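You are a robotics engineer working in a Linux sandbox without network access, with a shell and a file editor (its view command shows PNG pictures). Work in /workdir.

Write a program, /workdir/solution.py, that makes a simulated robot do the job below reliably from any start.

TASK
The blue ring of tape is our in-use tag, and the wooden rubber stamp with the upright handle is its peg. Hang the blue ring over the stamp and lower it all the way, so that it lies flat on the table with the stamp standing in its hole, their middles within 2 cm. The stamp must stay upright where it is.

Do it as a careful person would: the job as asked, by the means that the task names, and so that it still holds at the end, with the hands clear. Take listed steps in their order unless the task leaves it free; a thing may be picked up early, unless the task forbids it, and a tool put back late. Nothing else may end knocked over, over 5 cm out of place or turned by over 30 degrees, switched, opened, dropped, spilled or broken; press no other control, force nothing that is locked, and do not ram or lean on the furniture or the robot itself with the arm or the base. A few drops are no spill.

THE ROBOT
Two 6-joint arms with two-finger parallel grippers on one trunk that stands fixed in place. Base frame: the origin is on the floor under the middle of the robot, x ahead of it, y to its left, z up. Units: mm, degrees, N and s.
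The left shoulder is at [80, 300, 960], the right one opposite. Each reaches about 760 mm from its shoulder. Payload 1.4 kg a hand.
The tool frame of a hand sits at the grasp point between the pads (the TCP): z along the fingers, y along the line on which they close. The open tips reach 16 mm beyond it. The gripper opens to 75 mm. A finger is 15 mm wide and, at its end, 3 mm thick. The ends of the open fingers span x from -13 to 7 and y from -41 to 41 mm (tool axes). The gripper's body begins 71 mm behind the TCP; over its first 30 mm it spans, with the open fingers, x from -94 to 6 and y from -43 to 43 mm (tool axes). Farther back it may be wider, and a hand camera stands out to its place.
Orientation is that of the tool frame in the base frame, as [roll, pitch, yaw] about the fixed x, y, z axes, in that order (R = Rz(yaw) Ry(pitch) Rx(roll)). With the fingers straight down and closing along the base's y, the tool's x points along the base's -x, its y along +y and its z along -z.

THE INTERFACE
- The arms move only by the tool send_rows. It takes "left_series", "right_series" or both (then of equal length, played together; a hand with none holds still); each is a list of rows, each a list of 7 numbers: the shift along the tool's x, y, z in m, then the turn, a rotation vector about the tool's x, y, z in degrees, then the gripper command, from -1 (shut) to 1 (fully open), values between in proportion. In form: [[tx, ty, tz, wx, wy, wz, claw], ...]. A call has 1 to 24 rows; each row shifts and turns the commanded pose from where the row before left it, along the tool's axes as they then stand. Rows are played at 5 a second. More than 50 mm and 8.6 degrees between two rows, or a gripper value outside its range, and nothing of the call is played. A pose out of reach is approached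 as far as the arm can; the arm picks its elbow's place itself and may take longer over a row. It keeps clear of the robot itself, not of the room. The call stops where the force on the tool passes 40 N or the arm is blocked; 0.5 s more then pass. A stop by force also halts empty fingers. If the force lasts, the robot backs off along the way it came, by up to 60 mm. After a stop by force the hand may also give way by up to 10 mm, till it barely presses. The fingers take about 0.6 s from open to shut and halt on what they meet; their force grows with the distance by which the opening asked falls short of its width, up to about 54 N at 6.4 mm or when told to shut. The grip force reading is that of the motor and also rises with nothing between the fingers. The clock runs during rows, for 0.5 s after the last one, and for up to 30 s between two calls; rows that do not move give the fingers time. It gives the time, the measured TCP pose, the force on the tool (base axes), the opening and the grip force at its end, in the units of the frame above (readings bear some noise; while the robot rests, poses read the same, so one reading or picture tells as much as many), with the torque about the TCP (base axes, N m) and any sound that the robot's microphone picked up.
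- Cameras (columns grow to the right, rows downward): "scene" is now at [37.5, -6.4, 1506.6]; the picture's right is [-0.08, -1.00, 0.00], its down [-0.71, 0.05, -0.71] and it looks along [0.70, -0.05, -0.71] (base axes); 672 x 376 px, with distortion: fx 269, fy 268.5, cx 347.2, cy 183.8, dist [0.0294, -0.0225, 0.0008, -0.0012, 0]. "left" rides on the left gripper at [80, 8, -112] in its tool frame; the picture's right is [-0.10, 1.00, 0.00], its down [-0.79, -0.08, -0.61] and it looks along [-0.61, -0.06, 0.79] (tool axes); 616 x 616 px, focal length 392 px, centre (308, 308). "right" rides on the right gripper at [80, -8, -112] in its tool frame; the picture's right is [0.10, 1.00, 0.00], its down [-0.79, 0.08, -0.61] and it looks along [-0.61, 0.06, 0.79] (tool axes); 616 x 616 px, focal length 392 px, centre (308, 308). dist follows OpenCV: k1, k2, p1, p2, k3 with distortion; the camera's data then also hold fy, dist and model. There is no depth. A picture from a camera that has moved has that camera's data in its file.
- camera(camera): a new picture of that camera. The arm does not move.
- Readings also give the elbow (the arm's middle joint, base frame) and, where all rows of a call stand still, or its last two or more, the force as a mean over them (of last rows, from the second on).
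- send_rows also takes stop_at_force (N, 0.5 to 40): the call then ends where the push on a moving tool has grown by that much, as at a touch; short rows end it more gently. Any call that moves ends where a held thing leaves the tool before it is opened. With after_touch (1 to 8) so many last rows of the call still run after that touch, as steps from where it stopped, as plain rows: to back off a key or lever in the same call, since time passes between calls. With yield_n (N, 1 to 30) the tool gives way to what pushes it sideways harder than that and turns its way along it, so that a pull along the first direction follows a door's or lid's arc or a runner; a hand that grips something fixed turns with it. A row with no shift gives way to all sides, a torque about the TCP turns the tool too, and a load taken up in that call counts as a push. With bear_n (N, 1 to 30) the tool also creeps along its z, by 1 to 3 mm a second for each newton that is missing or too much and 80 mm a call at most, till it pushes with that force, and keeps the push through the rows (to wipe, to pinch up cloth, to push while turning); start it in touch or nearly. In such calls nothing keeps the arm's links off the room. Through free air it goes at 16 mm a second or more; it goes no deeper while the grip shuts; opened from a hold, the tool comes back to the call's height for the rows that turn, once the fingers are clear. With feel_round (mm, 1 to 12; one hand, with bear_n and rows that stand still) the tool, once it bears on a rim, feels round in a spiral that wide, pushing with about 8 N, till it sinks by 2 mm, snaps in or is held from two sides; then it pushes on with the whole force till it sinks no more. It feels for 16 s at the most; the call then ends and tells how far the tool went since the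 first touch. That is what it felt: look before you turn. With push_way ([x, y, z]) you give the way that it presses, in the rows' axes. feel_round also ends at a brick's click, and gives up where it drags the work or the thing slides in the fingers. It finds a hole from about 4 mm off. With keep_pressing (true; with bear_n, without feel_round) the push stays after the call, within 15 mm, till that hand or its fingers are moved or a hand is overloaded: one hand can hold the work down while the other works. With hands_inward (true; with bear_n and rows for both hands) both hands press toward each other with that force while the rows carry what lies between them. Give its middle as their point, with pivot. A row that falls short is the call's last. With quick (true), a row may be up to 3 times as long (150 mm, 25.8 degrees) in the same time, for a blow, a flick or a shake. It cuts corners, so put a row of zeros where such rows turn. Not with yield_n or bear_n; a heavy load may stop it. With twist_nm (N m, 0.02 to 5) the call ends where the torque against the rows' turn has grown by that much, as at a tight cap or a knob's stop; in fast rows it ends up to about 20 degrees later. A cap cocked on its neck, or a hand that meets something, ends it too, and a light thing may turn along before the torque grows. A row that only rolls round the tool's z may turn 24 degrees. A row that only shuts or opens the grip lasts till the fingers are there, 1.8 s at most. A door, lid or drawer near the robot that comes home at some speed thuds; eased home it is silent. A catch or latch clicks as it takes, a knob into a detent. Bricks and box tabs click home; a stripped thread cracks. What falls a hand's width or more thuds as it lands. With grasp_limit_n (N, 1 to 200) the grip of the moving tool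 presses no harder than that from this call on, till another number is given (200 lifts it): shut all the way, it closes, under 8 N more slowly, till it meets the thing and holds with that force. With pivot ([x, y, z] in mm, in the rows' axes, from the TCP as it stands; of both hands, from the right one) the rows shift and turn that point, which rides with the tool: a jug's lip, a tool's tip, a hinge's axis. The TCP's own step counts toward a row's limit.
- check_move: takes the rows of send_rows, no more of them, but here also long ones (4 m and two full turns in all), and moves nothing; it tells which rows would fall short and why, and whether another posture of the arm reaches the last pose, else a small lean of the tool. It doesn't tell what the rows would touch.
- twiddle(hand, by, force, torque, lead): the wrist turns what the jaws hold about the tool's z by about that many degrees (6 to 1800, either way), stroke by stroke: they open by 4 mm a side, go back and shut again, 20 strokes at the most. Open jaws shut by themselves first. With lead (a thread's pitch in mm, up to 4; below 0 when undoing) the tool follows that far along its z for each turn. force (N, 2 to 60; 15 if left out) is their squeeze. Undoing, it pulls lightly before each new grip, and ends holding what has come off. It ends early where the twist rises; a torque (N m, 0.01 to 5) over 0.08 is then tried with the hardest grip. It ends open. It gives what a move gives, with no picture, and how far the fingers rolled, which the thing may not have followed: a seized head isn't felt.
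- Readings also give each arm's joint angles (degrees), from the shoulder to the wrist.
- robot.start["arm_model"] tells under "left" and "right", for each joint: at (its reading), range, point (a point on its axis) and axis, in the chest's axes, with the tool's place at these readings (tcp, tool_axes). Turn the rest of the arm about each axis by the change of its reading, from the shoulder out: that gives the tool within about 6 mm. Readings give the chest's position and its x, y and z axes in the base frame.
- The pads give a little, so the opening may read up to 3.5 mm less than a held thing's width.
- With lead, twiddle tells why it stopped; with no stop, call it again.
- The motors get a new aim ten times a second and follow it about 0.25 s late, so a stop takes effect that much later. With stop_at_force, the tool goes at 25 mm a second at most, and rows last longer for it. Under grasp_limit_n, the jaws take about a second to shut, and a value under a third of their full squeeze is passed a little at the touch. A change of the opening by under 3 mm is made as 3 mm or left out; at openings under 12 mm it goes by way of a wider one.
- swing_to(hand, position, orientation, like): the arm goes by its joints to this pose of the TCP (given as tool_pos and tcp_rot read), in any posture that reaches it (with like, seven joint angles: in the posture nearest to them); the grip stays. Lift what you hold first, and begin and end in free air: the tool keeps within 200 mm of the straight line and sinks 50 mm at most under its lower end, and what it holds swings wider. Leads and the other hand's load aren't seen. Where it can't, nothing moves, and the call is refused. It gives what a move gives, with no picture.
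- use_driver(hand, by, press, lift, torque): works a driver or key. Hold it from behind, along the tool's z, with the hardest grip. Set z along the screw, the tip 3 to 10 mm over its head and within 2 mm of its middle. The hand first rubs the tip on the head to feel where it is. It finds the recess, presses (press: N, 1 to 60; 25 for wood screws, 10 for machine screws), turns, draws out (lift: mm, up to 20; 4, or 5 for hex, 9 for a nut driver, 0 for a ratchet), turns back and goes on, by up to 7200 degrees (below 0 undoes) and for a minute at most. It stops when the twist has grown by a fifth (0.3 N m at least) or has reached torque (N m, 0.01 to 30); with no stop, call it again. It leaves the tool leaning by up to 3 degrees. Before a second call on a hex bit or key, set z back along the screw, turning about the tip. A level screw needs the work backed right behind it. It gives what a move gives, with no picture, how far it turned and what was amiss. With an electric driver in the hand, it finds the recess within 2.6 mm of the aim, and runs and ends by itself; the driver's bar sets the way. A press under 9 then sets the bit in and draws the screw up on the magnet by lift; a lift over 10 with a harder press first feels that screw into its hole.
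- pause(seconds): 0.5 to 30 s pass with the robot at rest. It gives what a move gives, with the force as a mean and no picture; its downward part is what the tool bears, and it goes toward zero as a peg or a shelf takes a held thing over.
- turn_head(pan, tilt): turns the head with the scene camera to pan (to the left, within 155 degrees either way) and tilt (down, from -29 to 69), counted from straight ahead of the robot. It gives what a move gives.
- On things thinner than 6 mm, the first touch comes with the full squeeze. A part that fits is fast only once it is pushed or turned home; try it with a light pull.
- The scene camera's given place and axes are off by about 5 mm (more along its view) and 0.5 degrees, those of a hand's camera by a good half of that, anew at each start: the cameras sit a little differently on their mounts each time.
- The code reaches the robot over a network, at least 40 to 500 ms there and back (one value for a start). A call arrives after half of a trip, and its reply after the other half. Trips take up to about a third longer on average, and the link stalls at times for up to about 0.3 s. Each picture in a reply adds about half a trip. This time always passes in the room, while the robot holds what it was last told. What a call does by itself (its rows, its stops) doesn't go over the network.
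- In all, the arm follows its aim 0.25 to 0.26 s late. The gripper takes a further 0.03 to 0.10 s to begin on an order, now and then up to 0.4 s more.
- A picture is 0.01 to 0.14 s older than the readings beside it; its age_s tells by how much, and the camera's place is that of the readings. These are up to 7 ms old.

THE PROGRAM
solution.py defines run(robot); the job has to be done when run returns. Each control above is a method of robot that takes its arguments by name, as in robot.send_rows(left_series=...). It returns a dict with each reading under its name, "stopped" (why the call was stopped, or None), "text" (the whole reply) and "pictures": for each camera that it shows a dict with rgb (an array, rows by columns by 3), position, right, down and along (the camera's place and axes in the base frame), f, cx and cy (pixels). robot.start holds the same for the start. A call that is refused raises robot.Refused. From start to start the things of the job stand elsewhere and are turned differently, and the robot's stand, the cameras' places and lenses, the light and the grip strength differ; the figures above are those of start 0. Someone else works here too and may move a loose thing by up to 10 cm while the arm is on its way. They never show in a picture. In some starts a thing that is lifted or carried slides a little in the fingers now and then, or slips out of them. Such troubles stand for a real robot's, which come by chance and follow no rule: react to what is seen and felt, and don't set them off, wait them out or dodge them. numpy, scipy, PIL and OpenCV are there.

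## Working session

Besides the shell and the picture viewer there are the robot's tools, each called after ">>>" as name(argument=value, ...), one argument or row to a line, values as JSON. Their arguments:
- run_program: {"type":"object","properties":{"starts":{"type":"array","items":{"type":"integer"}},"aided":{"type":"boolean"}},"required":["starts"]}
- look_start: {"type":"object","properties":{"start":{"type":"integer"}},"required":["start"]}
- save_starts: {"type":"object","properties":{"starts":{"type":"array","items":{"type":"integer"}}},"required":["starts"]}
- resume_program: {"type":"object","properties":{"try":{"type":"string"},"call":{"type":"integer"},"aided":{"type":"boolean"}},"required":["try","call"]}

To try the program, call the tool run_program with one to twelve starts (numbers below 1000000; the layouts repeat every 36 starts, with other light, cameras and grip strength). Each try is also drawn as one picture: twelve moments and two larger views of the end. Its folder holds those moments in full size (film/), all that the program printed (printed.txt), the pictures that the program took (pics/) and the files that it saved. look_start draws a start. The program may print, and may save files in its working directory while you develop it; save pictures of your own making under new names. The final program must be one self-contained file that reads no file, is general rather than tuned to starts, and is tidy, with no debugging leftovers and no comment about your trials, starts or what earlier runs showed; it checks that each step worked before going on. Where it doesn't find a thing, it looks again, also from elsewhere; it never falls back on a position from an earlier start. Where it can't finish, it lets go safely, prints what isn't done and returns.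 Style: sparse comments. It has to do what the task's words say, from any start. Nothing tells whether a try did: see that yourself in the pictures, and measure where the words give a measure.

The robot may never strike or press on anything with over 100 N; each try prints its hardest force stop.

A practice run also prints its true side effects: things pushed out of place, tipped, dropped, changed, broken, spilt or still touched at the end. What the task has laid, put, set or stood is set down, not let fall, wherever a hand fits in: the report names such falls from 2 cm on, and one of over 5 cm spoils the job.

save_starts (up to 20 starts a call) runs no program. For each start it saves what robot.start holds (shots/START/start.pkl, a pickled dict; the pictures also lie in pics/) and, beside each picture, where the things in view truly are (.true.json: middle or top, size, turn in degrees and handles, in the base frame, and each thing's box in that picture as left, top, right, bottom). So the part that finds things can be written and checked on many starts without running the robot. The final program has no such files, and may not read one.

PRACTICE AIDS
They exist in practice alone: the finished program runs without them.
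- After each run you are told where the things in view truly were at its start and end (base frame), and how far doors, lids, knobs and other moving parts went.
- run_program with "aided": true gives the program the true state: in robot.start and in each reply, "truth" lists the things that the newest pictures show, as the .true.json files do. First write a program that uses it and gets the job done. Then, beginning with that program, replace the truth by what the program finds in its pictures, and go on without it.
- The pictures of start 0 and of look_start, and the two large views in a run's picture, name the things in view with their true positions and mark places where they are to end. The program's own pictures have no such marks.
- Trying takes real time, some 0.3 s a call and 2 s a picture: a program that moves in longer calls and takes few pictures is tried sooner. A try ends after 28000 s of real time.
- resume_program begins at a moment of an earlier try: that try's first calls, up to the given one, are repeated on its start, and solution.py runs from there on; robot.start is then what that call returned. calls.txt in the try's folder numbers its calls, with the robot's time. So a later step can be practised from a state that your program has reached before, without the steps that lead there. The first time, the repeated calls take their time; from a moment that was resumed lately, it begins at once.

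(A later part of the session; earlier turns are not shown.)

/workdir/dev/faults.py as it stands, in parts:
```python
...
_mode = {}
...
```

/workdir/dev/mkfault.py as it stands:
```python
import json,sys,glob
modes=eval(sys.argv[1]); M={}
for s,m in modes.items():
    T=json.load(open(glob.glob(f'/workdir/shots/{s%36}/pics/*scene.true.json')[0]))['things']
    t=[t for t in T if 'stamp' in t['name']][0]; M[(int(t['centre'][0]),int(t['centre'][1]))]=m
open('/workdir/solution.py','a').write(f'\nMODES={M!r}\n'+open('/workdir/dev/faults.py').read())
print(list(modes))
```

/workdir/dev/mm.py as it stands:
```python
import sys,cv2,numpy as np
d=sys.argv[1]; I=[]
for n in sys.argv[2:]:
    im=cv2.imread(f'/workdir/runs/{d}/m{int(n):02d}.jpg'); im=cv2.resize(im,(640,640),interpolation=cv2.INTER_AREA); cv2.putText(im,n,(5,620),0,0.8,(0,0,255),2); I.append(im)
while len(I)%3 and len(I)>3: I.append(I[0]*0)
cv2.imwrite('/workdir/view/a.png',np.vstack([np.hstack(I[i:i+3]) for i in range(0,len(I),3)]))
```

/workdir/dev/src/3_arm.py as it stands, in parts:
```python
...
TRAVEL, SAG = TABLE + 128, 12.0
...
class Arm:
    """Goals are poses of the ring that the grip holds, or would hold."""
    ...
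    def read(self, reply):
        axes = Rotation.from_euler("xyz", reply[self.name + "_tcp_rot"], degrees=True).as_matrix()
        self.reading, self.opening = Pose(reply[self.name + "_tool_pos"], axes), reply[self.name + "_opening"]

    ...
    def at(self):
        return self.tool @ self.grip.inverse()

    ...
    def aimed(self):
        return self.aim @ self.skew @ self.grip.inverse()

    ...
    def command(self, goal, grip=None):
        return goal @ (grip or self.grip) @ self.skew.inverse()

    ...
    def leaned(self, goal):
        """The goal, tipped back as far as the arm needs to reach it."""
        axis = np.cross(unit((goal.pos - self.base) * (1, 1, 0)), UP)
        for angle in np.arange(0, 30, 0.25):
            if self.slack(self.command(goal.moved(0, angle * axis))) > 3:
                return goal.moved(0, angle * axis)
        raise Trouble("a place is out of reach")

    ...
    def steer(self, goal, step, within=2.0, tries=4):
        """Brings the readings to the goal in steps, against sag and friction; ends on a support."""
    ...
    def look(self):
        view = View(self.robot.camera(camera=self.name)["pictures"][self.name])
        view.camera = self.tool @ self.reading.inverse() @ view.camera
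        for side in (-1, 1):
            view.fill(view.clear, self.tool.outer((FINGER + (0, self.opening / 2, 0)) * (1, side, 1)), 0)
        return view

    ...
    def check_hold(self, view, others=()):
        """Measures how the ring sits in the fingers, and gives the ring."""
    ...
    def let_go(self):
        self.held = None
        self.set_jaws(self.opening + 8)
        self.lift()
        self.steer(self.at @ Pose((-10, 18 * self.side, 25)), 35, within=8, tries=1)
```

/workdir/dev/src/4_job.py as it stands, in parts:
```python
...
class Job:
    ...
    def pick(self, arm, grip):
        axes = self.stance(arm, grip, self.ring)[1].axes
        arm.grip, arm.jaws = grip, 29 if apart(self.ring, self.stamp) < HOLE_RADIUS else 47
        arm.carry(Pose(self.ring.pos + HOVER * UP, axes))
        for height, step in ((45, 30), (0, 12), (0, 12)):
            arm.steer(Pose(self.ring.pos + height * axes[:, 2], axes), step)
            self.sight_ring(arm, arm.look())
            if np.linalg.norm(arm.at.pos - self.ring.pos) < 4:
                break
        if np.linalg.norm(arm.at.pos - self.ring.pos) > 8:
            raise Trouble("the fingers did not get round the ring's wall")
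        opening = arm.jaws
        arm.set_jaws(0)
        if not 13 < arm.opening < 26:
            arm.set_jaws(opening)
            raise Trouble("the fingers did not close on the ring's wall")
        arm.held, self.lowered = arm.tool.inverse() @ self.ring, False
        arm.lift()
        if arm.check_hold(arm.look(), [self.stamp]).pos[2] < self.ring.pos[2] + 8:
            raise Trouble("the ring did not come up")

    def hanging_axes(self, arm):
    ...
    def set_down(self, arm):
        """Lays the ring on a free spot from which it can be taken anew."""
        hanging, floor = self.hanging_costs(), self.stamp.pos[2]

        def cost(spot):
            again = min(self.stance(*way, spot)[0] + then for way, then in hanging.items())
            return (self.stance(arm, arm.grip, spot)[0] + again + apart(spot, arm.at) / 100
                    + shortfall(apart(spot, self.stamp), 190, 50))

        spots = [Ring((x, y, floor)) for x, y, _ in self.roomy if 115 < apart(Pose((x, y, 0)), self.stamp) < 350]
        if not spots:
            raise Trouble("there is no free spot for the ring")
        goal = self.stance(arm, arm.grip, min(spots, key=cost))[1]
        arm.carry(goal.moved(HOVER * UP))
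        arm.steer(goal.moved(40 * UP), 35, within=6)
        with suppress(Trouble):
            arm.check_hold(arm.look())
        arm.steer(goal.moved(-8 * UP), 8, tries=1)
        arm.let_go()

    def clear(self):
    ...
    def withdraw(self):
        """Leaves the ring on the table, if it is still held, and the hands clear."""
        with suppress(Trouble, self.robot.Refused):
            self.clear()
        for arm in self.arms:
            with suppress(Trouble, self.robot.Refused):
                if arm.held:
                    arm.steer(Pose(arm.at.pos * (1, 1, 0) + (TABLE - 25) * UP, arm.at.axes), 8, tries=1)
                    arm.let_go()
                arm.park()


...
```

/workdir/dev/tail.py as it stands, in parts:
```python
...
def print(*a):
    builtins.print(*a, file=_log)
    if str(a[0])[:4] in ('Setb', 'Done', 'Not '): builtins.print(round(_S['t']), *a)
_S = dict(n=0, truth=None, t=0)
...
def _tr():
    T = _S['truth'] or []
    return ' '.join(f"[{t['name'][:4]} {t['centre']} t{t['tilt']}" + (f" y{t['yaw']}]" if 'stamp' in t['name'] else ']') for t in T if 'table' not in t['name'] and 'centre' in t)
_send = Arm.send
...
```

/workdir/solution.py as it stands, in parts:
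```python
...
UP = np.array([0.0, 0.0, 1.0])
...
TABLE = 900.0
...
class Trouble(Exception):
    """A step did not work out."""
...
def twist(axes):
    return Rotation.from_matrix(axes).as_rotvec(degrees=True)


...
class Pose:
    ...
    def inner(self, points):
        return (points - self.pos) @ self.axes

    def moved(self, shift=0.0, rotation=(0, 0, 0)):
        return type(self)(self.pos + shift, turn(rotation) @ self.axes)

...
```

```bash
cd /workdir/dev; sed -i "s/t{t\['tilt'\]}/t{t.get('tilt')}/" tail.py; for s in 138 150; do echo "== $s"; grep -B9 -E "Setback: the ring" ../runs/015_start$s/log.txt | sed -E 's/\[rubb.*//' | cut -c1-200; done; echo == 176; grep -A4 '!!' ../runs/015_start176/log.txt | cut -c1-200
```

```text
== 138
     67.0 l n2 at [464.1  22.6 933.3] h-35 t0.3 bias [-0.5  1.6 -5.5] [0.3 0.1 0.2] sl149 o46.9 F [-0.6, 0.3, 2.2] 
     68.2 l n2 at [466.1  23.1 923.2] h-34 t0.2 bias [-0.5  2.9 -6.1] [ 0.4  0.2 -0.1] sl156 o46.9 F [0.7, -0.9, 3.0] 
     69.3 l n2 at [467.3  26.  910.9] h-34 t0.1 bias [-0.8  2.  -5.3] [ 0.4  0.3 -0.2] sl161 o46.9 F [-0.7, 0.0, 2.1] 
 M7 blue ring  [467.3  25.9 911.6] d[ 0.2  0.8 -0.1] tilt [ 0.1 -0. ] h0 q0.97/234 0.0s [mask [465.0, 36.0, 912.0] t0] 
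     71.6 l n4 at [467.2  26.  910.8] h-34 t0.2 bias [-0.6  2.  -5.2] [ 0.4  0.3 -0.3] sl161 o19.1 F [-2.0, 0.2, 2.2] 
     72.6 l n1 at [466.3  26.7 912. ] h-34 t0.4 bias [0.3 1.3 3.5] [ 0.1 -0.1 -0.2] sl156 o19.1 F [-0.6, 0.7, -3.0] 
     73.7 l n2 at [462.3  30.  916.7] h-34 t2.4 bias [ 5.2 -2.7 17.5] [-1.5 -2.1 -0. ] sl148 o19.1 F [3.8, -3.4, -3.4] 
     75.0 l n3 at [468.2  25.2 942.9] h-34 t0.5 bias [ 4.2 -1.9 15.4] [-1.2 -1.8 -0. ] sl141 o22.1 F [-0.1, 1.2, -2.6] 
 M8 blue ring  [468.7  17.3 913.1] d[  0.4  -7.8 -30.6] tilt [-0.2 -0. ] h-1 q0.99/311 0.9s [mask [467.0, 28.0, 912.0] t0] 
Setback: the ring did not come up.
>> set_down 75.0
     77.8 l n1 at [471.9  14.9 919.1] h-34 t1.0 bias [0. 0. 0.] [0. 0. 0.] sl141 o0.0 F [-0.5, -0.1, 0.3] stopped in row 1 (left hand): the held thing left the tool; the commanded pose is now the meas
Setback: the ring slipped out of the fingers.
== 150
 M4 blue ring  [647.3 -84.3 909.6] d[ 0.4 -1.5 -0.2] tilt [ 0.1 -0.1] h-1 q0.98/250 0.0s [mask [649.0, -82.0, 912.0] t0] 
     38.2 r n4 at [647.7 -81.5 912.4] h5 t0.6 bias [-0.4 -0.   6.3] [ 0.3 -0.5  0.1] sl44 o17.5 F [1.7, -0.1, 0.0] 
     39.0 r n1 at [643.3 -82.2 916.9] h5 t0.7 bias [ 3.9  0.7 11.7] [ 0.6 -1.7  0. ] sl40 o17.5 F [-4.8, -3.0, -4.0] 
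     40.1 r n2 at [646.  -82.1 926.7] h5 t0.3 bias [ 5.7  1.4 17.4] [ 0.8 -2.1 -0. ] sl35 o17.5 F [-4.7, -1.5, -3.4] 
     41.3 r n2 at [648.8 -80.7 948.7] h5 t1.3 bias [ 4.6  0.6 11.1] [ 0.6 -1.5 -0.1] sl30 o17.5 F [-12.4, -4.6, -5.8] 
 M5 blue ring  [645.8 -85.2 947.4] d[-2.6 -1.7  1.5] tilt [-1.3 -0.6] h-1 q0.96/217 0.0s [mask [647.0, -83.0, 950.0] t1] 
<< pick right grip [ -1.6 -42.3  22.6] [  0.1 -44.9  -0.1] skew [ 1.8  2.4 -1.8]
>> set_down 41.3
     44.2 r n3 at [ 651.3  -84.  1030.7] h5 t5.0 bias [0. 0. 0.] [0. 0. 0.] sl3 o0.0 F [3.5, 0.9, 1.3] stopped in row 3 (right hand): the held thing left the tool; the commanded pose is now the measur
Setback: the ring slipped out of the fingers.
--
     80.6 r n4 at [ 696.9 -122.9  910.3] h31 t0.1 bias [ 2.2 -1.9  9.4] [ 0.2 -1.  -0.1] sl32 o19.4 F [4.0, 1.8, 0.0] 
     81.4 r n1 at [ 692.4 -124.1  911.8] h31 t1.3 bias [ 6.6 -0.7 18. ] [ 0.6 -2.2 -0.2] sl29 o19.4 F [6.7, 2.0, -2.1] 
     82.5 r n2 at [ 697.5 -123.9  933. ] h31 t0.4 bias [ 5.9  0.2 15.3] [ 0.4 -1.8 -0.1] sl23 o19.2 F [0.5, 0.2, -3.8] 
     83.3 r n1 at [ 697.4 -122.3  949. ] h31 t0.8 bias [ 5.4 -0.4  6.7] [ 0.2 -1.  -0. ] sl19 o19.2 F [5.3, 1.3, 0.7] 
     84.2 r n1 at [ 696.6 -123.5  944.7] h31 t0.3 bias [5.6 0.2 2.3] [ 0.  -0.8  0.1] sl19 o19.2 F [-5.5, -2.0, -0.9] 
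 M10 blue ring  [ 695.3 -124.8  937.6] d[-1.5 -1.5 -8.5] tilt [-0.2 -8. ] h-7 q0.97/229 0.8s [mask [696.0, -122.0, 939.0] t8] 
<< pick right grip [-1.4 49.9 23.1] [ -6.2 -46.9   3. ] skew [ 1.1  3.1 -0.9]
>> hang 84.2
     87.5 r n3 at [ 699.4 -123.5 1025.7] h32 t11.0 bias [0. 0. 0.] [0. 0. 0.] sl5 o0.0 F [4.1, 0.9, 1.8] stopped in row 3 (right hand): the held thing left the tool; the commanded pose is now the meas
Setback: the ring slipped out of the fingers.
== 176
!! injected drop
     69.3 l n4 at [637.9 127.  922.6] h-61 t0.6 bias [ 3.9 -2.  14.7] [-0.7 -1.8 -0.2] sl28 o15.1 F [0.2, -0.9, 0.6] 
Setback: injected drop.
>> survey 69.3
     70.2 l n1 at [638.2 126.5 939. ] h-61 t1.2 bias [ 3.7 -1.6  8.3] [-0.5 -1.2 -0.2] sl24 o15.1 F [-8.7, 1.5, -4.9] 
```

View /workdir/runs/015_start155/film.png

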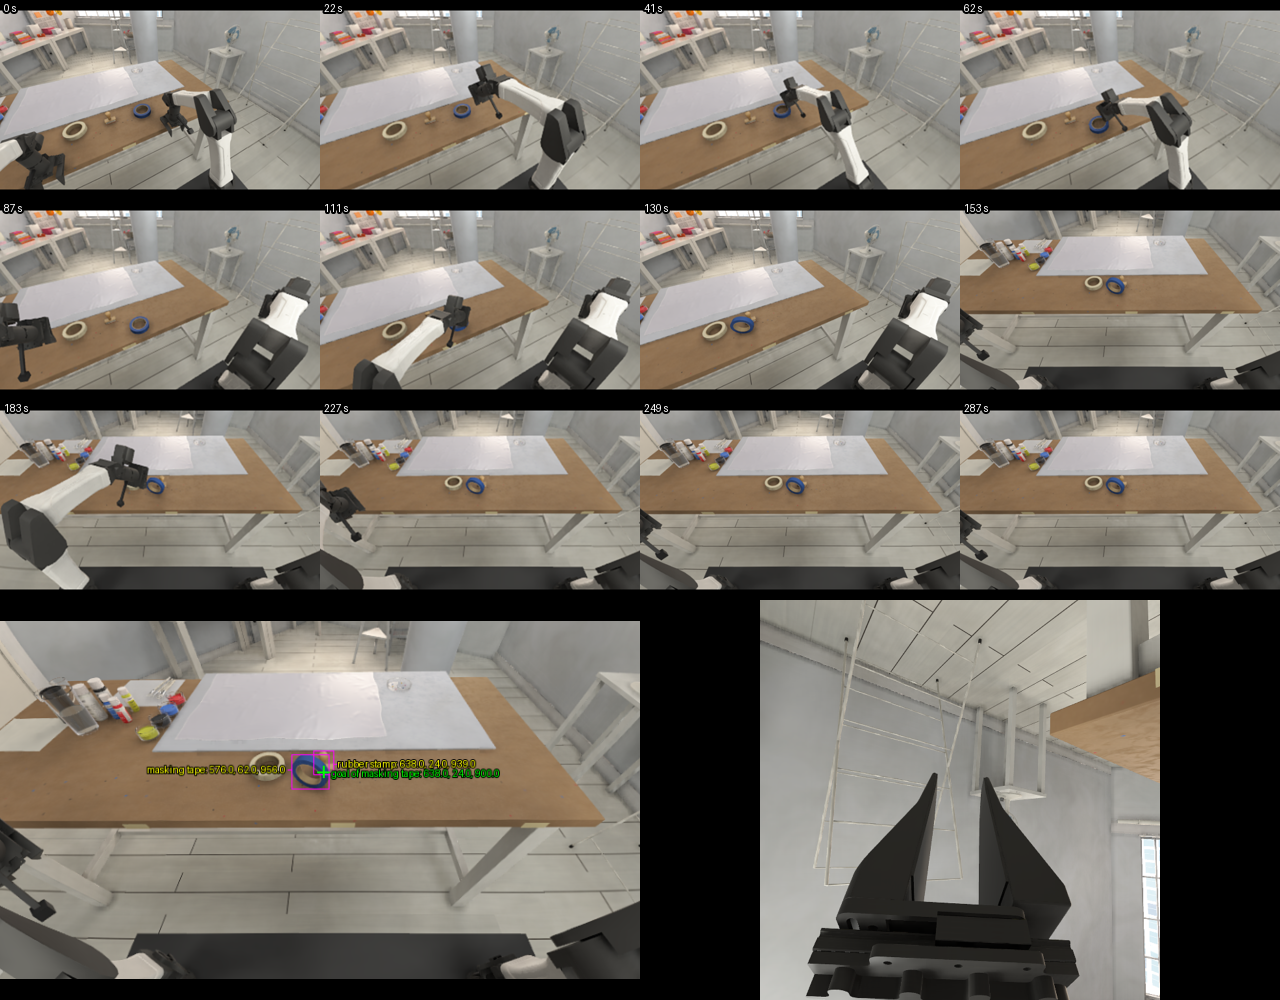

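```bash
cd /workdir/dev; grep -E "^ M(8|9|10) |<< plan|<< survey" ../runs/015_start150/log.txt | sed -E 's/\[rubb.*//' | cut -c1-200 | head; grep -B14 " M10 " ../runs/015_start150/log.txt | cut -c1-160 | head -10;  python3 mm.py 015_start150 4 5 9 10
```

```text
<< survey [636.6 -77.7 900. ] [605.6  71.  900. ] -80 [mask [649.0, -82.0, 912.0] t0] 
<< plan right [ -5.  -46.5  21.5] [  0. -45.   0.] relay
<< plan right [ -5.  -46.5  21.5] [  0. -45.   0.] relay
<< survey [ 687.1 -111.4  900. ] [605.6  71.  900. ] -80 [mask [698.0, -117.0, 912.0] t0] 
<< plan right [-5.  46.5 21.5] [  0. -51.   0.] 
<< plan right [-5.  46.5 21.5] [  0. -51.   0.] 
 M8 blue ring  [ 697.7 -122.3  911. ] d[ 1.9 -3.4  3. ] tilt [-0.5  0.3] h-2 q1.00/251 0.0s [mask [698.0, -117.0, 912.0] t0] 
 M9 blue ring  [ 697.1 -122.7  911.8] d[ 0.  -0.6  1.2] tilt [-0.1  0. ] h-2 q0.89/156 0.1s [mask [698.0, -117.0, 912.0] t0] 
 M10 blue ring  [ 695.3 -124.8  937.6] d[-1.5 -1.5 -8.5] tilt [-0.2 -8. ] h-7 q0.97/229 0.8s [mask [696.0, -122.0, 939.0] t8] 
<< survey [672.7 -60.9 900. ] [605.6  71.  900. ] -80 [mask [685.0, -66.0, 912.0] t0] 
     73.0 r n1 at [ 696.9 -118.5  958.4] h31 t0.9 bias [ 2.6 -0.9  1.6] [-0.1 -0.3  0. ] sl15 o46.7 F [7.3, 2.3, 2.6] 
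     73.9 r n1 at [ 695.7 -119.4  958.2] h31 t0.5 bias [ 2.7 -0.4 -3.5] [-0.   0.2  0. ] sl14 o46.7 F [-3.3, -2.0, -0.6] 
     74.7 r n1 at [ 696.3 -119.6  956. ] h31 t0.5 bias [ 2.2  0.2 -6.4] [-0.1  0.7  0. ] sl14 o46.7 F [-14.4, -4.0, -2.9] 
 M8 blue ring  [ 697.7 -122.3  911. ] d[ 1.9 -3.4  3. ] tilt [-0.5  0.3] h-2 q1.00/251 0.0s [mask [698.0, -117.0, 912.0] t0] [rubb [616.0, 70.0, 939.0] t0 y-90.
     75.8 r n1 at [ 696.3 -119.4  940.9] h31 t0.6 bias [ 2.2 -0.5 -3.1] [0.  0.1 0. ] sl18 o46.7 F [3.3, 0.5, 1.9] 
     76.7 r n1 at [ 693.4 -120.5  917. ] h31 t1.7 bias [ 5.4 -0.7 13. ] [ 0.4 -1.5  0.1] sl23 o46.7 F [9.2, 2.6, 1.6] 
     77.5 r n1 at [ 700.3 -119.4  925.5] h31 t0.5 bias [ 2.  -2.8  9.3] [ 0.3 -1.   0. ] sl26 o46.7 F [11.9, 3.8, 1.4] 
     78.6 r n2 at [ 696.7 -123.8  909.6] h31 t0.1 bias [ 2.3 -1.  10.2] [ 0.2 -1.1  0.2] sl32 o46.7 F [0.5, 0.5, -1.0] 
 M9 blue ring  [ 697.1 -122.7  911.8] d[ 0.  -0.6  1.2] tilt [-0.1  0. ] h-2 q0.89/156 0.1s [mask [698.0, -117.0, 912.0] t0] [rubb [616.0, 70.0, 939.0] t0 y-90.
     80.6 r n4 at [ 696.9 -122.9  910.3] h31 t0.1 bias [ 2.2 -1.9  9.4] [ 0.2 -1.  -0.1] sl32 o19.4 F [4.0, 1.8, 0.0] 
```

View /workdir/view/a.png

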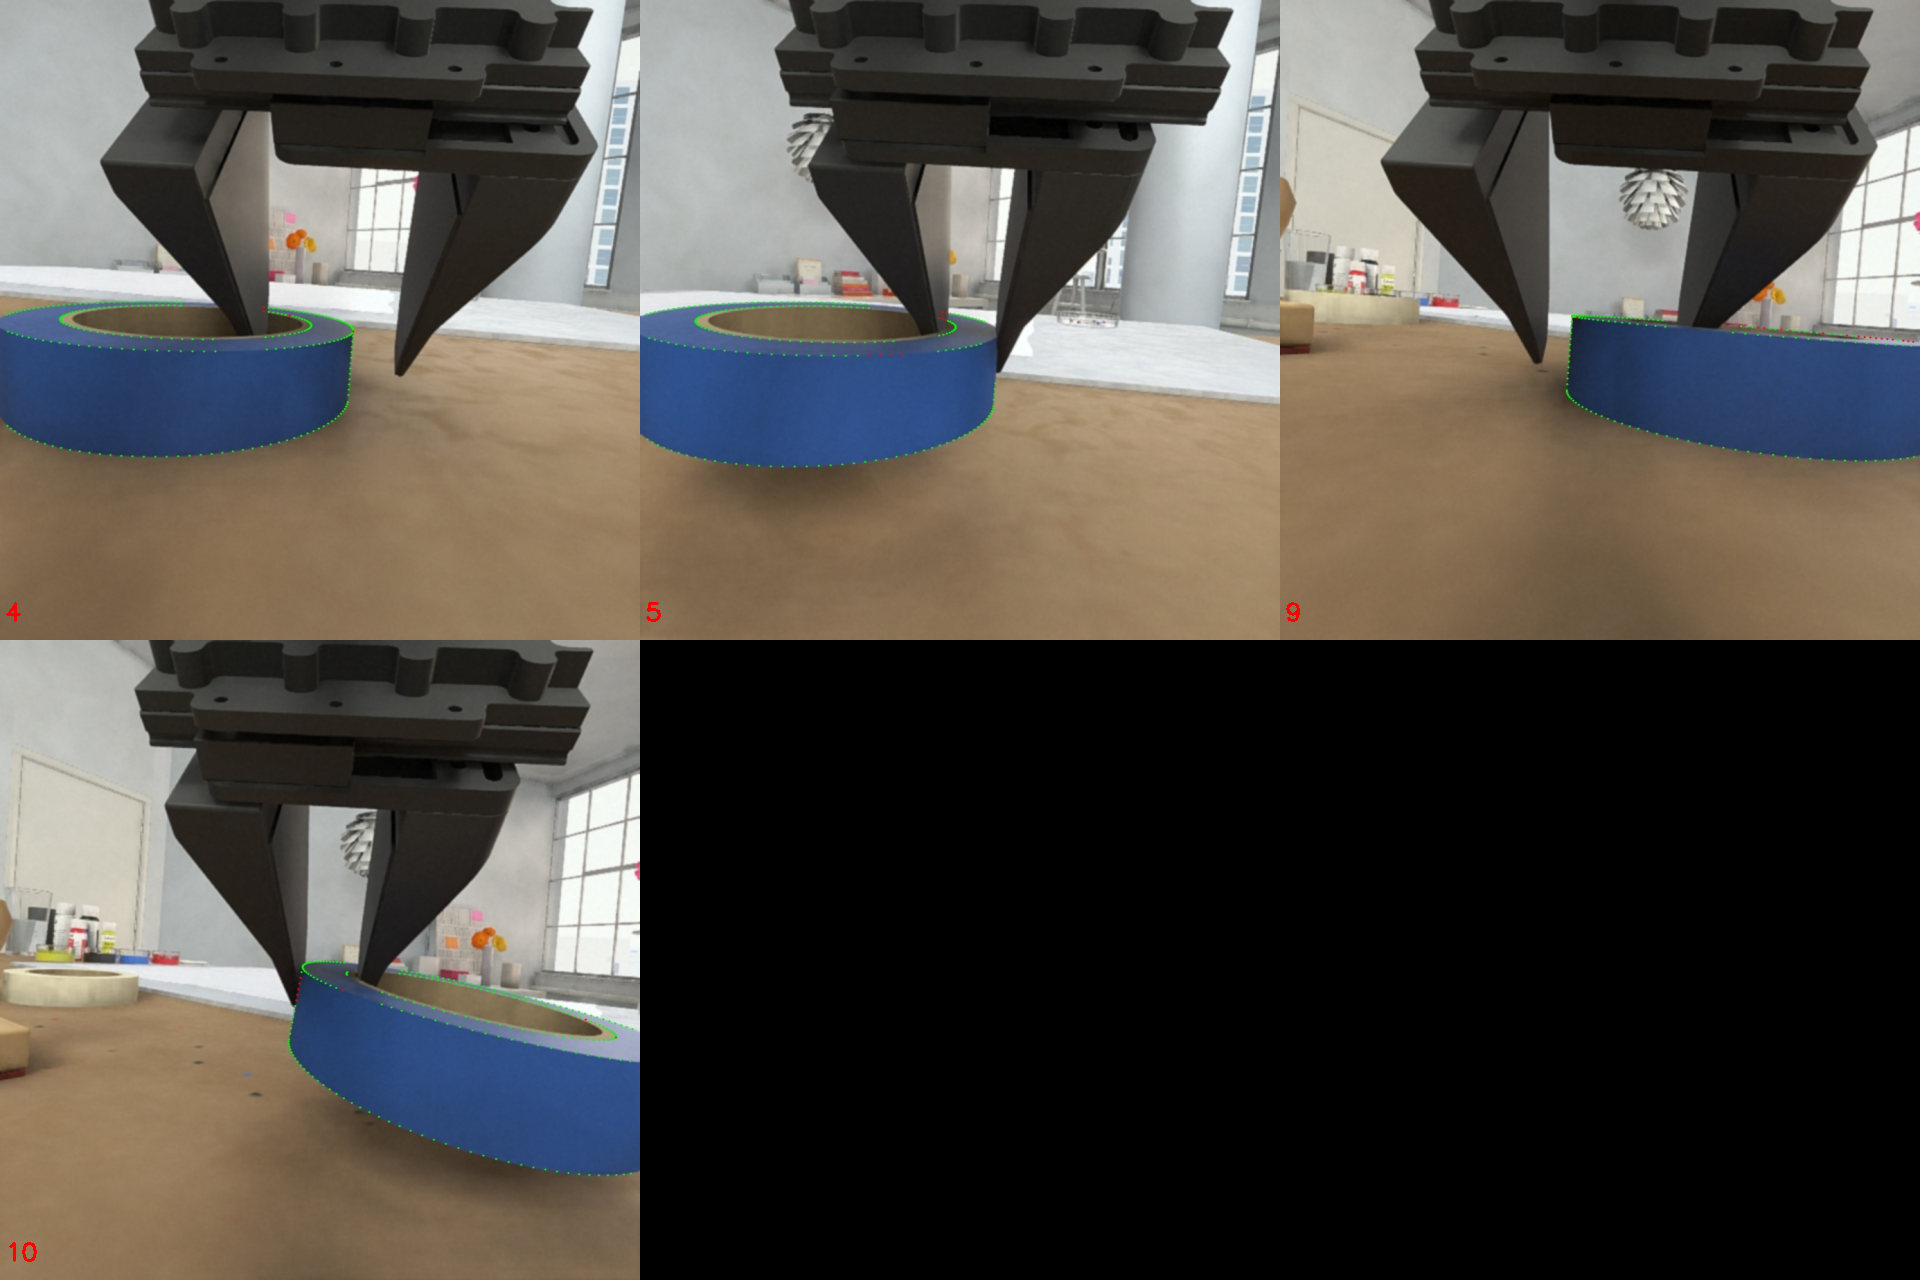

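```bash
cd /workdir/dev; grep -h "<< pick" ../runs/01[2-5]*/log.txt | sed -E 's/.*grip//; s/skew.*//' | tr -d '[]' | python3 -c "
import sys,numpy as np
A=np.array([l.split() for l in sys.stdin],float); np.set_printoptions(precision=1,suppress=True,linewidth=200)
print(len(A)); A[:,1]=abs(A[:,1]); print(np.percentile(A,[0,5,50,95,100],axis=0)); print(A[np.argsort(-abs(A[:,3]))[:5]])"
python3 - <<'E'
import glob,re,numpy as np
for d in sorted(glob.glob('/workdir/runs/01[2-5]*')):
    L=open(d+'/log.txt').read().splitlines(); phase=''; out=[]; op=[]
    for l in L:
        if l.startswith('>>'): phase=l.split()[1]
        m=re.match(r' M(\d+) b\D*?(NONE)? \[([^\]]*)\] d\[([^\]]*)\] tilt \[([^\]]*)\]',l)
        if m and phase in('hang','set_down'):
            dd=np.array(m[4].split(),float)
            if np.linalg.norm(dd)>2.5: out.append(f"M{m[1]} d{dd} t[{m[5]}]")
    if out: print(d[14:],*out)
E
```

```text
68
[[-12.3  41.8  17.6  -6.2 -52.   -0.5]
 [ -9.   42.5  18.8  -0.4 -48.9  -0.4]
 [ -2.6  45.5  21.5   0.1 -45.    0. ]
 [  2.3  48.2  23.9   0.9 -43.8   0.3]
 [  6.1  49.9  26.1   1.4 -41.2   3. ]]
[[ -1.4  49.9  23.1  -6.2 -46.9   3. ]
 [ -3.5  46.7  23.1   1.4 -49.4  -0.4]
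 [ -9.1  46.1  21.3   1.1 -44.8  -0.5]
 [ -2.6  45.7  22.1   0.9 -45.   -0.4]
 [  2.4  45.4  21.    0.9 -44.7  -0.4]]
012_start44 M6 d[ 0.5  2.5 -0.4] t[-2.2 -4.6]
012_start53 M6 d[-2.1 -6.3  1. ] t[-0.2 -0.1] M8 d[ 2.3  7.7 -1.2] t[-3.  -2.9] M10 d[2.2 0.7 3.1] t[-2.8 -3.1] M12 d[-1.4  0.7 -3.9] t[-1.2 -0.9]
013_start81 M10 d[-1.9 -1.  -5.4] t[-0.2 -0.1]
013_start86 M23 d[1.  1.  2.3] t[-0.5 -0.5]
015_start141 M17 d[ 0.6 -2.3 -1.1] t[-1.1  3.1]
015_start143 M14 d[ 1.9 -2.  -0.9] t[-2.   3.9]
```

```bash
cd /workdir/dev; python3 - <<'E'
def edit(p,pairs):
    s=open(p).read()
    for a,b in pairs:
        assert s.count(a)==1,a; s=s.replace(a,b)
    open(p,'w').write(s)
edit('src/4_job.py',[('''        if arm.check_hold(arm.look(), [self.stamp]).pos[2] < self.ring.pos[2] + 8:
            raise Trouble("the ring did not come up")
''','''        ring = arm.check_hold(arm.look(), [self.stamp])
        if ring.pos[2] < self.ring.pos[2] + 8 or abs(arm.held.axes[1, 2]) > 0.07:
            arm.lay(Pose(self.ring.pos, axes))
            raise Trouble("the ring did not come up squarely")
'''),
('''        arm.steer(goal.moved(-8 * UP), 8, tries=1)
        arm.let_go()
''','''        arm.lay(goal)
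'''),
('''                    arm.steer(Pose(arm.at.pos * (1, 1, 0) + (TABLE - 25) * UP, arm.at.axes), 8, tries=1)
                    arm.let_go()
''','''                    arm.lay(Pose(arm.at.pos * (1, 1, 0) + (TABLE - 15) * UP, arm.at.axes))
''')])
s=open('src/3_arm.py').read().rstrip('\n')+'''

    def lay(self, goal):
        self.steer(goal.moved(-8 * UP), 8, tries=1)
        self.let_go()


'''
open('src/3_arm.py','w').write(s)
E
cat >> faults.py <<'E'
_rise = Arm.rise
_rng = np.random.default_rng()
def _frise(arm, height=TRAVEL):
    m = _mode['m']
    if m and m[0] == 'slip' and arm.held and _mode['n'] < m[1] and arm.at.pos[2] < height - 40:
        _mode['n'] += 1; before = arm.at.pos
        goal = arm.aimed.moved((height - arm.at.pos[2]) * UP); st = arm.aimed
        k = _rng.integers(0, 3); claw = (arm.opening + 4.5) / 37.5 - 1
        poses = [arm.aim] + [arm.command(arm.leaned(st.moved(t * (goal.pos - st.pos)))) for t in (1/3, 2/3, 1, 1, 1, 1)]
        rows = [[*(a.inner(b.pos) / 1000).tolist(), *twist(a.axes.T @ b.axes).tolist(), claw if i >= k else -1] for i, (a, b) in enumerate(zip(poses, poses[1:]))]
        arm.read(arm.robot.send_rows(**{arm.name + '_series': rows})); arm.aim = arm.reading; arm.held = None
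        arm.robot.pause(seconds=2); T = arm.robot.camera(camera='scene')['truth']
        builtins.print('slip', k, before[:2].round(), [(t['name'][:4], t['centre'], t.get('tilt')) for t in T if t['name'][:4] in ('mask', 'rubb')][:2])
        raise Trouble('inj')
    return _rise(arm, height)
Arm.rise = _frise
E
sed -i "s/if str(a\[0\])\[:4\] in ('Setb', 'Done', 'Not ')/if str(a[0])[:4] in ('Setb', 'Done', 'Not ') and 'inj.' not in a[0]/" tail.py
./build.sh; python3 mkfault.py "{s:('slip',4) for s in (180,181,183,185,187,189,192,196,201,207,210,213)}"; python3 -m py_compile ../solution.py
```

```text
built
[180, 181, 183, 185, 187, 189, 192, 196, 201, 207, 210, 213]
```

>>> run_program(
  starts=[180,181,183,185,187,189,192,196,201,207,210,213],
  aided=true,
)

```text
start 180: the program ran to its end; ended at 241 s after 187 calls; force stops 0; side effects: none; picture: runs/016_start180/film.png
truly, at the start (base frame, mm): masking tape middle [572.0, -164.0, 912.0], turned 85.0 degrees; work table top [820.0, 350.0, 900.0], turned -90.0 degrees; rubber stamp middle [576.0, -1.0, 939.0], turned -90.0 degrees; masking tape middle [600.0, 260.0, 912.0], turned -90.0 degrees
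truly, at the end (base frame, mm): masking tape middle [574.0, 1.0, 912.0], turned 127.0 degrees; work table top [820.0, 350.0, 900.0], turned -90.0 degrees; rubber stamp middle [576.0, -1.0, 939.0], turned -90.0 degrees
mode ('slip', 4) (576, -1)
slip 2 [ 574. -161.] [('mask', [575.0, -162.0, 912.0], 0), ('rubb', [576.0, -1.0, 939.0], 0)]
slip 1 [ 578. -160.] [('mask', [576.0, -162.0, 912.0], 0), ('rubb', [576.0, -1.0, 939.0], 0)]
slip 0 [ 580. -158.] [('mask', [577.0, -161.0, 912.0], 0), ('rubb', [576.0, -1.0, 939.0], 0)]
slip 1 [ 581. -157.] [('mask', [579.0, -159.0, 912.0], 0), ('rubb', [576.0, -1.0, 939.0], 0)]
241 Done: the blue ring lies flat round the stamp.

start 181: the program ran to its end; ended at 342 s after 196 calls; force stops 0; side effects: none; picture: runs/016_start181/film.png
truly, at the start (base frame, mm): masking tape middle [518.0, -222.0, 912.0], turned -20.0 degrees; work table top [770.0, 250.0, 900.0], turned -90.0 degrees; rubber stamp middle [458.0, -18.0, 939.0], turned -90.0 degrees; masking tape middle [550.0, 160.0, 912.0], turned -90.0 degrees
truly, at the end (base frame, mm): masking tape middle [459.0, -17.0, 912.0], turned 23.0 degrees; work table top [770.0, 250.0, 900.0], turned -90.0 degrees; rubber stamp middle [458.0, -18.0, 939.0], turned -90.0 degrees
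mode ('slip', 4) (458, -18)
38 Setback: the blue ring is no longer where it was seen.
79 Setback: the ring cannot be hung as it now sits in the fingers.
slip 2 [ 440. -245.] [('mask', [444.0, -247.0, 912.0], 0), ('rubb', [458.0, -18.0, 939.0], 0)]
slip 2 [ 438. -242.] [('mask', [441.0, -245.0, 912.0], 0), ('rubb', [458.0, -18.0, 939.0], 0)]
slip 2 [ 436. -241.] [('mask', [440.0, -244.0, 912.0], 0), ('rubb', [458.0, -18.0, 939.0], 0)]
208 Setback: the ring slipped out of the fingers.
slip 2 [ 432. -235.] [('mask', [435.0, -237.0, 912.0], 0), ('rubb', [458.0, -18.0, 939.0], 0)]
341 Done: the blue ring lies flat round the stamp.

start 183: the program ran to its end; ended at 314 s after 192 calls; force stops 0; side effects: none; picture: runs/016_start183/film.png
truly, at the start (base frame, mm): masking tape middle [489.0, -107.0, 912.0], turned -93.0 degrees; work table top [820.0, 250.0, 900.0], turned -90.0 degrees; rubber stamp middle [469.0, 95.0, 939.0], turned -90.0 degrees; masking tape middle [600.0, 160.0, 912.0], turned -90.0 degrees
truly, at the end (base frame, mm): masking tape middle [468.0, 96.0, 912.0], turned -59.0 degrees; work table top [820.0, 250.0, 900.0], turned -90.0 degrees; rubber stamp middle [469.0, 95.0, 939.0], turned -90.0 degrees
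mode ('slip', 4) (469, 95)
38 Setback: the blue ring is no longer where it was seen.
slip 0 [571. -75.] [('mask', [571.0, -76.0, 912.0], 0), ('rubb', [469.0, 95.0, 939.0], 0)]
slip 1 [569. -78.] [('mask', [570.0, -78.0, 912.0], 0), ('rubb', [469.0, 95.0, 939.0], 0)]
slip 0 [572. -79.] [('mask', [570.0, -81.0, 912.0], 0), ('rubb', [469.0, 95.0, 939.0], 0)]
slip 2 [570. -82.] [('mask', [573.0, -82.0, 912.0], 0), ('rubb', [469.0, 95.0, 939.0], 0)]
314 Done: the blue ring lies flat round the stamp.

start 185: the program ran to its end; ended at 242 s after 163 calls; force stops 0; side effects: none; picture: runs/016_start185/film.png
truly, at the start (base frame, mm): masking tape middle [543.0, -193.0, 912.0], turned -27.0 degrees; work table top [820.0, 300.0, 900.0], turned -90.0 degrees; rubber stamp middle [539.0, -46.0, 939.0], turned -90.0 degrees; masking tape middle [600.0, 210.0, 912.0], turned -90.0 degrees
truly, at the end (base frame, mm): masking tape middle [542.0, -44.0, 912.0], turned 9.0 degrees; work table top [820.0, 300.0, 900.0], turned -90.0 degrees; rubber stamp middle [539.0, -46.0, 939.0], turned -90.0 degrees
mode ('slip', 4) (539, -46)
slip 0 [ 540. -188.] [('mask', [542.0, -194.0, 912.0], 0), ('rubb', [539.0, -46.0, 939.0], 0)]
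slip 2 [ 539. -189.] [('mask', [543.0, -193.0, 912.0], 0), ('rubb', [539.0, -46.0, 939.0], 0)]
slip 2 [ 540. -188.] [('mask', [548.0, -191.0, 912.0], 0), ('rubb', [539.0, -46.0, 939.0], 0)]
slip 2 [ 543. -187.] [('mask', [548.0, -191.0, 912.0], 0), ('rubb', [539.0, -46.0, 939.0], 0)]
242 Done: the blue ring lies flat round the stamp.

start 187: the program ran to its end; ended at 406 s after 278 calls; force stops 0; side effects: none; picture: runs/016_start187/film.png
truly, at the start (base frame, mm): masking tape middle [601.0, -73.0, 912.0], turned -10.0 degrees; work table top [820.0, 300.0, 900.0], turned -90.0 degrees; rubber stamp middle [611.0, 49.0, 939.0], turned -90.0 degrees; masking tape middle [600.0, 210.0, 912.0], turned -90.0 degrees
truly, at the end (base frame, mm): masking tape middle [605.0, 41.0, 912.0], turned 15.0 degrees; work table top [820.0, 300.0, 900.0], turned -90.0 degrees; rubber stamp middle [608.0, 42.0, 939.0], turned -79.0 degrees
mode ('slip', 4) (611, 49)
slip 2 [601. -72.] [('mask', [603.0, -75.0, 912.0], 0), ('rubb', [611.0, 49.0, 939.0], 0)]
slip 2 [606. -72.] [('mask', [609.0, -74.0, 912.0], 0), ('rubb', [611.0, 49.0, 939.0], 0)]
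136 Setback: the ring cannot be hung as it now sits in the fingers.
slip 1 [609. -71.] [('mask', [614.0, -72.0, 912.0], 0), ('rubb', [611.0, 49.0, 939.0], 0)]
slip 2 [617. -70.] [('mask', [621.0, -73.0, 912.0], 0), ('rubb', [611.0, 49.0, 939.0], 0)]
405 Done: the blue ring lies flat round the stamp.

start 189: the program ran to its end; ended at 580 s after 332 calls; force stops 0; side effects: none; picture: runs/016_start189/film.png
truly, at the start (base frame, mm): masking tape middle [579.0, -86.0, 912.0], turned 130.0 degrees; work table top [870.0, 300.0, 900.0], turned -90.0 degrees; rubber stamp middle [589.0, 41.0, 939.0], turned -90.0 degrees; masking tape middle [650.0, 210.0, 912.0], turned -90.0 degrees
truly, at the end (base frame, mm): masking tape middle [588.0, 42.0, 912.0], turned 142.0 degrees; work table top [870.0, 300.0, 900.0], turned -90.0 degrees; rubber stamp middle [589.0, 41.0, 939.0], turned -90.0 degrees
mode ('slip', 4) (589, 41)
slip 0 [587. -88.] [('mask', [577.0, -87.0, 912.0], 0), ('rubb', [589.0, 41.0, 939.0], 0)]
98 Setback: the ring slipped out of the fingers.
165 Setback: the ring did not come up squarely.
219 Setback: the ring slipped out of the fingers.
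slip 0 [590. -94.] [('mask', [578.0, -91.0, 912.0], 0), ('rubb', [589.0, 41.0, 939.0], 0)]
320 Setback: the ring slipped out of the fingers.
slip 1 [ 581. -105.] [('mask', [577.0, -101.0, 912.0], 0), ('rubb', [589.0, 41.0, 939.0], 0)]
slip 0 [ 586. -106.] [('mask', [579.0, -103.0, 912.0], 0), ('rubb', [589.0, 41.0, 939.0], 0)]
479 Setback: the ring slipped out of the fingers.
580 Done: the blue ring lies flat round the stamp.

start 192: the program ran to its end; ended at 383 s after 290 calls; force stops 0; side effects: none; picture: runs/016_start192/film.png
truly, at the start (base frame, mm): masking tape middle [575.0, -117.0, 912.0], turned -80.0 degrees; work table top [820.0, 300.0, 900.0], turned -90.0 degrees; rubber stamp middle [551.0, 56.0, 939.0], turned -90.0 degrees; masking tape middle [600.0, 210.0, 912.0], turned -90.0 degrees
truly, at the end (base frame, mm): masking tape middle [553.0, 56.0, 912.0], turned -40.0 degrees; work table top [820.0, 300.0, 900.0], turned -90.0 degrees; rubber stamp middle [551.0, 56.0, 939.0], turned -90.0 degrees
mode ('slip', 4) (551, 56)
slip 2 [ 588. -117.] [('mask', [583.0, -114.0, 912.0], 0), ('rubb', [551.0, 56.0, 939.0], 0)]
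slip 2 [ 595. -115.] [('mask', [591.0, -112.0, 912.0], 0), ('rubb', [551.0, 56.0, 939.0], 0)]
117 Setback: the ring slipped out of the fingers.
slip 1 [ 601. -112.] [('mask', [594.0, -110.0, 912.0], 0), ('rubb', [551.0, 56.0, 939.0], 0)]
slip 0 [ 603. -110.] [('mask', [595.0, -110.0, 912.0], 0), ('rubb', [551.0, 56.0, 939.0], 0)]
242 Setback: the ring slipped out of the fingers.
278 Setback: the ring cannot be hung as it now sits in the fingers.
383 Done: the blue ring lies flat round the stamp.

start 196: the program ran to its end; ended at 291 s after 182 calls; force stops 0; side effects: none; picture: runs/016_start196/film.png
truly, at the start (base frame, mm): masking tape middle [533.0, -90.0, 912.0], turned 103.0 degrees; work table top [820.0, 350.0, 900.0], turned -90.0 degrees; rubber stamp middle [600.0, 112.0, 939.0], turned -90.0 degrees; masking tape middle [600.0, 260.0, 912.0], turned -90.0 degrees
truly, at the end (base frame, mm): masking tape middle [600.0, 112.0, 912.0], turned 89.0 degrees; work table top [820.0, 350.0, 900.0], turned -90.0 degrees; rubber stamp middle [600.0, 112.0, 939.0], turned -90.0 degrees
mode ('slip', 4) (600, 112)
slip 2 [530. -94.] [('mask', [533.0, -90.0, 912.0], 0), ('rubb', [600.0, 112.0, 939.0], 0)]
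slip 0 [528. -96.] [('mask', [528.0, -89.0, 912.0], 0), ('rubb', [600.0, 112.0, 939.0], 0)]
slip 2 [528. -97.] [('mask', [530.0, -93.0, 912.0], 0), ('rubb', [600.0, 112.0, 939.0], 0)]
slip 1 [527. -99.] [('mask', [526.0, -93.0, 912.0], 0), ('rubb', [600.0, 112.0, 939.0], 0)]
291 Done: the blue ring lies flat round the stamp.

start 201: the program ran to its end; ended at 298 s after 236 calls; force stops 0; side effects: none; picture: runs/016_start201/film.png
truly, at the start (base frame, mm): masking tape middle [495.0, 438.0, 912.0], turned -45.0 degrees; rubber stamp middle [409.0, 539.0, 939.0], turned -45.0 degrees; masking tape middle [276.0, 643.0, 912.0], turned -45.0 degrees
truly, at the end (base frame, mm): masking tape middle [410.0, 537.0, 912.0], turned -63.0 degrees; work table top [368.0, 863.0, 900.0], turned -45.0 degrees; rubber stamp middle [409.0, 539.0, 939.0], turned -45.0 degrees; masking tape middle [276.0, 643.0, 912.0], turned -45.0 degrees
mode ('slip', 4) (409, 539)
45 Setback: the ring did not come up squarely.
slip 1 [496. 433.] [('mask', [497.0, 437.0, 912.0], 0), ('rubb', [409.0, 539.0, 939.0], 0)]
slip 1 [497. 429.] [('mask', [495.0, 434.0, 912.0], 0), ('rubb', [409.0, 539.0, 939.0], 0)]
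slip 1 [492. 424.] [('mask', [491.0, 427.0, 912.0], 0), ('rubb', [409.0, 539.0, 939.0], 0)]
slip 2 [486. 417.] [('mask', [488.0, 423.0, 912.0], 0), ('rubb', [409.0, 539.0, 939.0], 0)]
208 Setback: the ring cannot be hung as it now sits in the fingers.
298 Done: the blue ring lies flat round the stamp.

start 207: the program ran to its end; ended at 285 s after 187 calls; force stops 0; side effects: none; picture: runs/016_start207/film.png
truly, at the start (base frame, mm): masking tape middle [574.0, -182.0, 912.0], turned -164.0 degrees; work table top [820.0, 300.0, 900.0], turned -90.0 degrees; rubber stamp middle [544.0, 35.0, 939.0], turned -90.0 degrees; masking tape middle [600.0, 210.0, 912.0], turned -90.0 degrees
truly, at the end (base frame, mm): masking tape middle [544.0, 38.0, 912.0], turned -142.0 degrees; work table top [820.0, 300.0, 900.0], turned -90.0 degrees; rubber stamp middle [544.0, 35.0, 939.0], turned -90.0 degrees
mode ('slip', 4) (544, 35)
34 Setback: the blue ring is no longer where it was seen.
slip 2 [ 616. -217.] [('mask', [620.0, -212.0, 912.0], 0), ('rubb', [544.0, 35.0, 939.0], 0)]
slip 1 [ 613. -215.] [('mask', [617.0, -212.0, 912.0], 0), ('rubb', [544.0, 35.0, 939.0], 0)]
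slip 1 [ 612. -217.] [('mask', [614.0, -212.0, 912.0], 0), ('rubb', [544.0, 35.0, 939.0], 0)]
slip 0 [ 608. -219.] [('mask', [611.0, -216.0, 912.0], 0), ('rubb', [544.0, 35.0, 939.0], 0)]
285 Done: the blue ring lies flat round the stamp.

start 210: the program ran to its end; ended at 395 s after 232 calls; force stops 0; side effects: none; picture: runs/016_start210/film.png
truly, at the start (base frame, mm): masking tape middle [482.0, -18.0, 912.0], turned -4.0 degrees; work table top [820.0, 350.0, 900.0], turned -90.0 degrees; rubber stamp middle [560.0, 96.0, 939.0], turned -90.0 degrees; masking tape middle [600.0, 260.0, 912.0], turned -90.0 degrees
truly, at the end (base frame, mm): masking tape middle [560.0, 96.0, 912.0], turned -17.0 degrees; work table top [820.0, 350.0, 900.0], turned -90.0 degrees; rubber stamp middle [560.0, 96.0, 939.0], turned -90.0 degrees
mode ('slip', 4) (560, 96)
52 Setback: the fingers did not get round the ring's wall.
101 Setback: the ring slipped out of the fingers.
slip 0 [ 412. -149.] [('mask', [417.0, -137.0, 912.0], 0), ('rubb', [560.0, 96.0, 939.0], 0)]
195 Setback: the ring cannot be hung as it now sits in the fingers.
slip 0 [ 410. -154.] [('mask', [415.0, -141.0, 912.0], 0), ('rubb', [560.0, 96.0, 939.0], 0)]
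246 Setback: the ring cannot be hung as it now sits in the fingers.
slip 1 [ 411. -161.] [('mask', [416.0, -148.0, 912.0], 0), ('rubb', [560.0, 96.0, 939.0], 0)]
slip 2 [ 407. -159.] [('mask', [420.0, -151.0, 912.0], 0), ('rubb', [560.0, 96.0, 939.0], 0)]
395 Done: the blue ring lies flat round the stamp.

start 213: the program ran to its end; ended at 270 s after 189 calls; force stops 0; side effects: none; picture: runs/016_start213/film.png
truly, at the start (base frame, mm): masking tape middle [479.0, -74.0, 912.0], turned 39.0 degrees; work table top [820.0, 300.0, 900.0], turned -90.0 degrees; rubber stamp middle [556.0, 48.0, 939.0], turned -90.0 degrees; masking tape middle [600.0, 210.0, 912.0], turned -90.0 degrees
truly, at the end (base frame, mm): masking tape middle [554.0, 49.0, 912.0], turned 68.0 degrees; work table top [820.0, 300.0, 900.0], turned -90.0 degrees; rubber stamp middle [556.0, 48.0, 939.0], turned -90.0 degrees
mode ('slip', 4) (556, 48)
slip 1 [479. -73.] [('mask', [476.0, -71.0, 912.0], 0), ('rubb', [556.0, 48.0, 939.0], 0)]
slip 2 [479. -70.] [('mask', [475.0, -67.0, 912.0], 0), ('rubb', [556.0, 48.0, 939.0], 0)]
slip 2 [478. -65.] [('mask', [474.0, -64.0, 912.0], 0), ('rubb', [556.0, 48.0, 939.0], 0)]
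slip 2 [477. -62.] [('mask', [469.0, -56.0, 912.0], 0), ('rubb', [556.0, 48.0, 939.0], 0)]
270 Done: the blue ring lies flat round the stamp.
```

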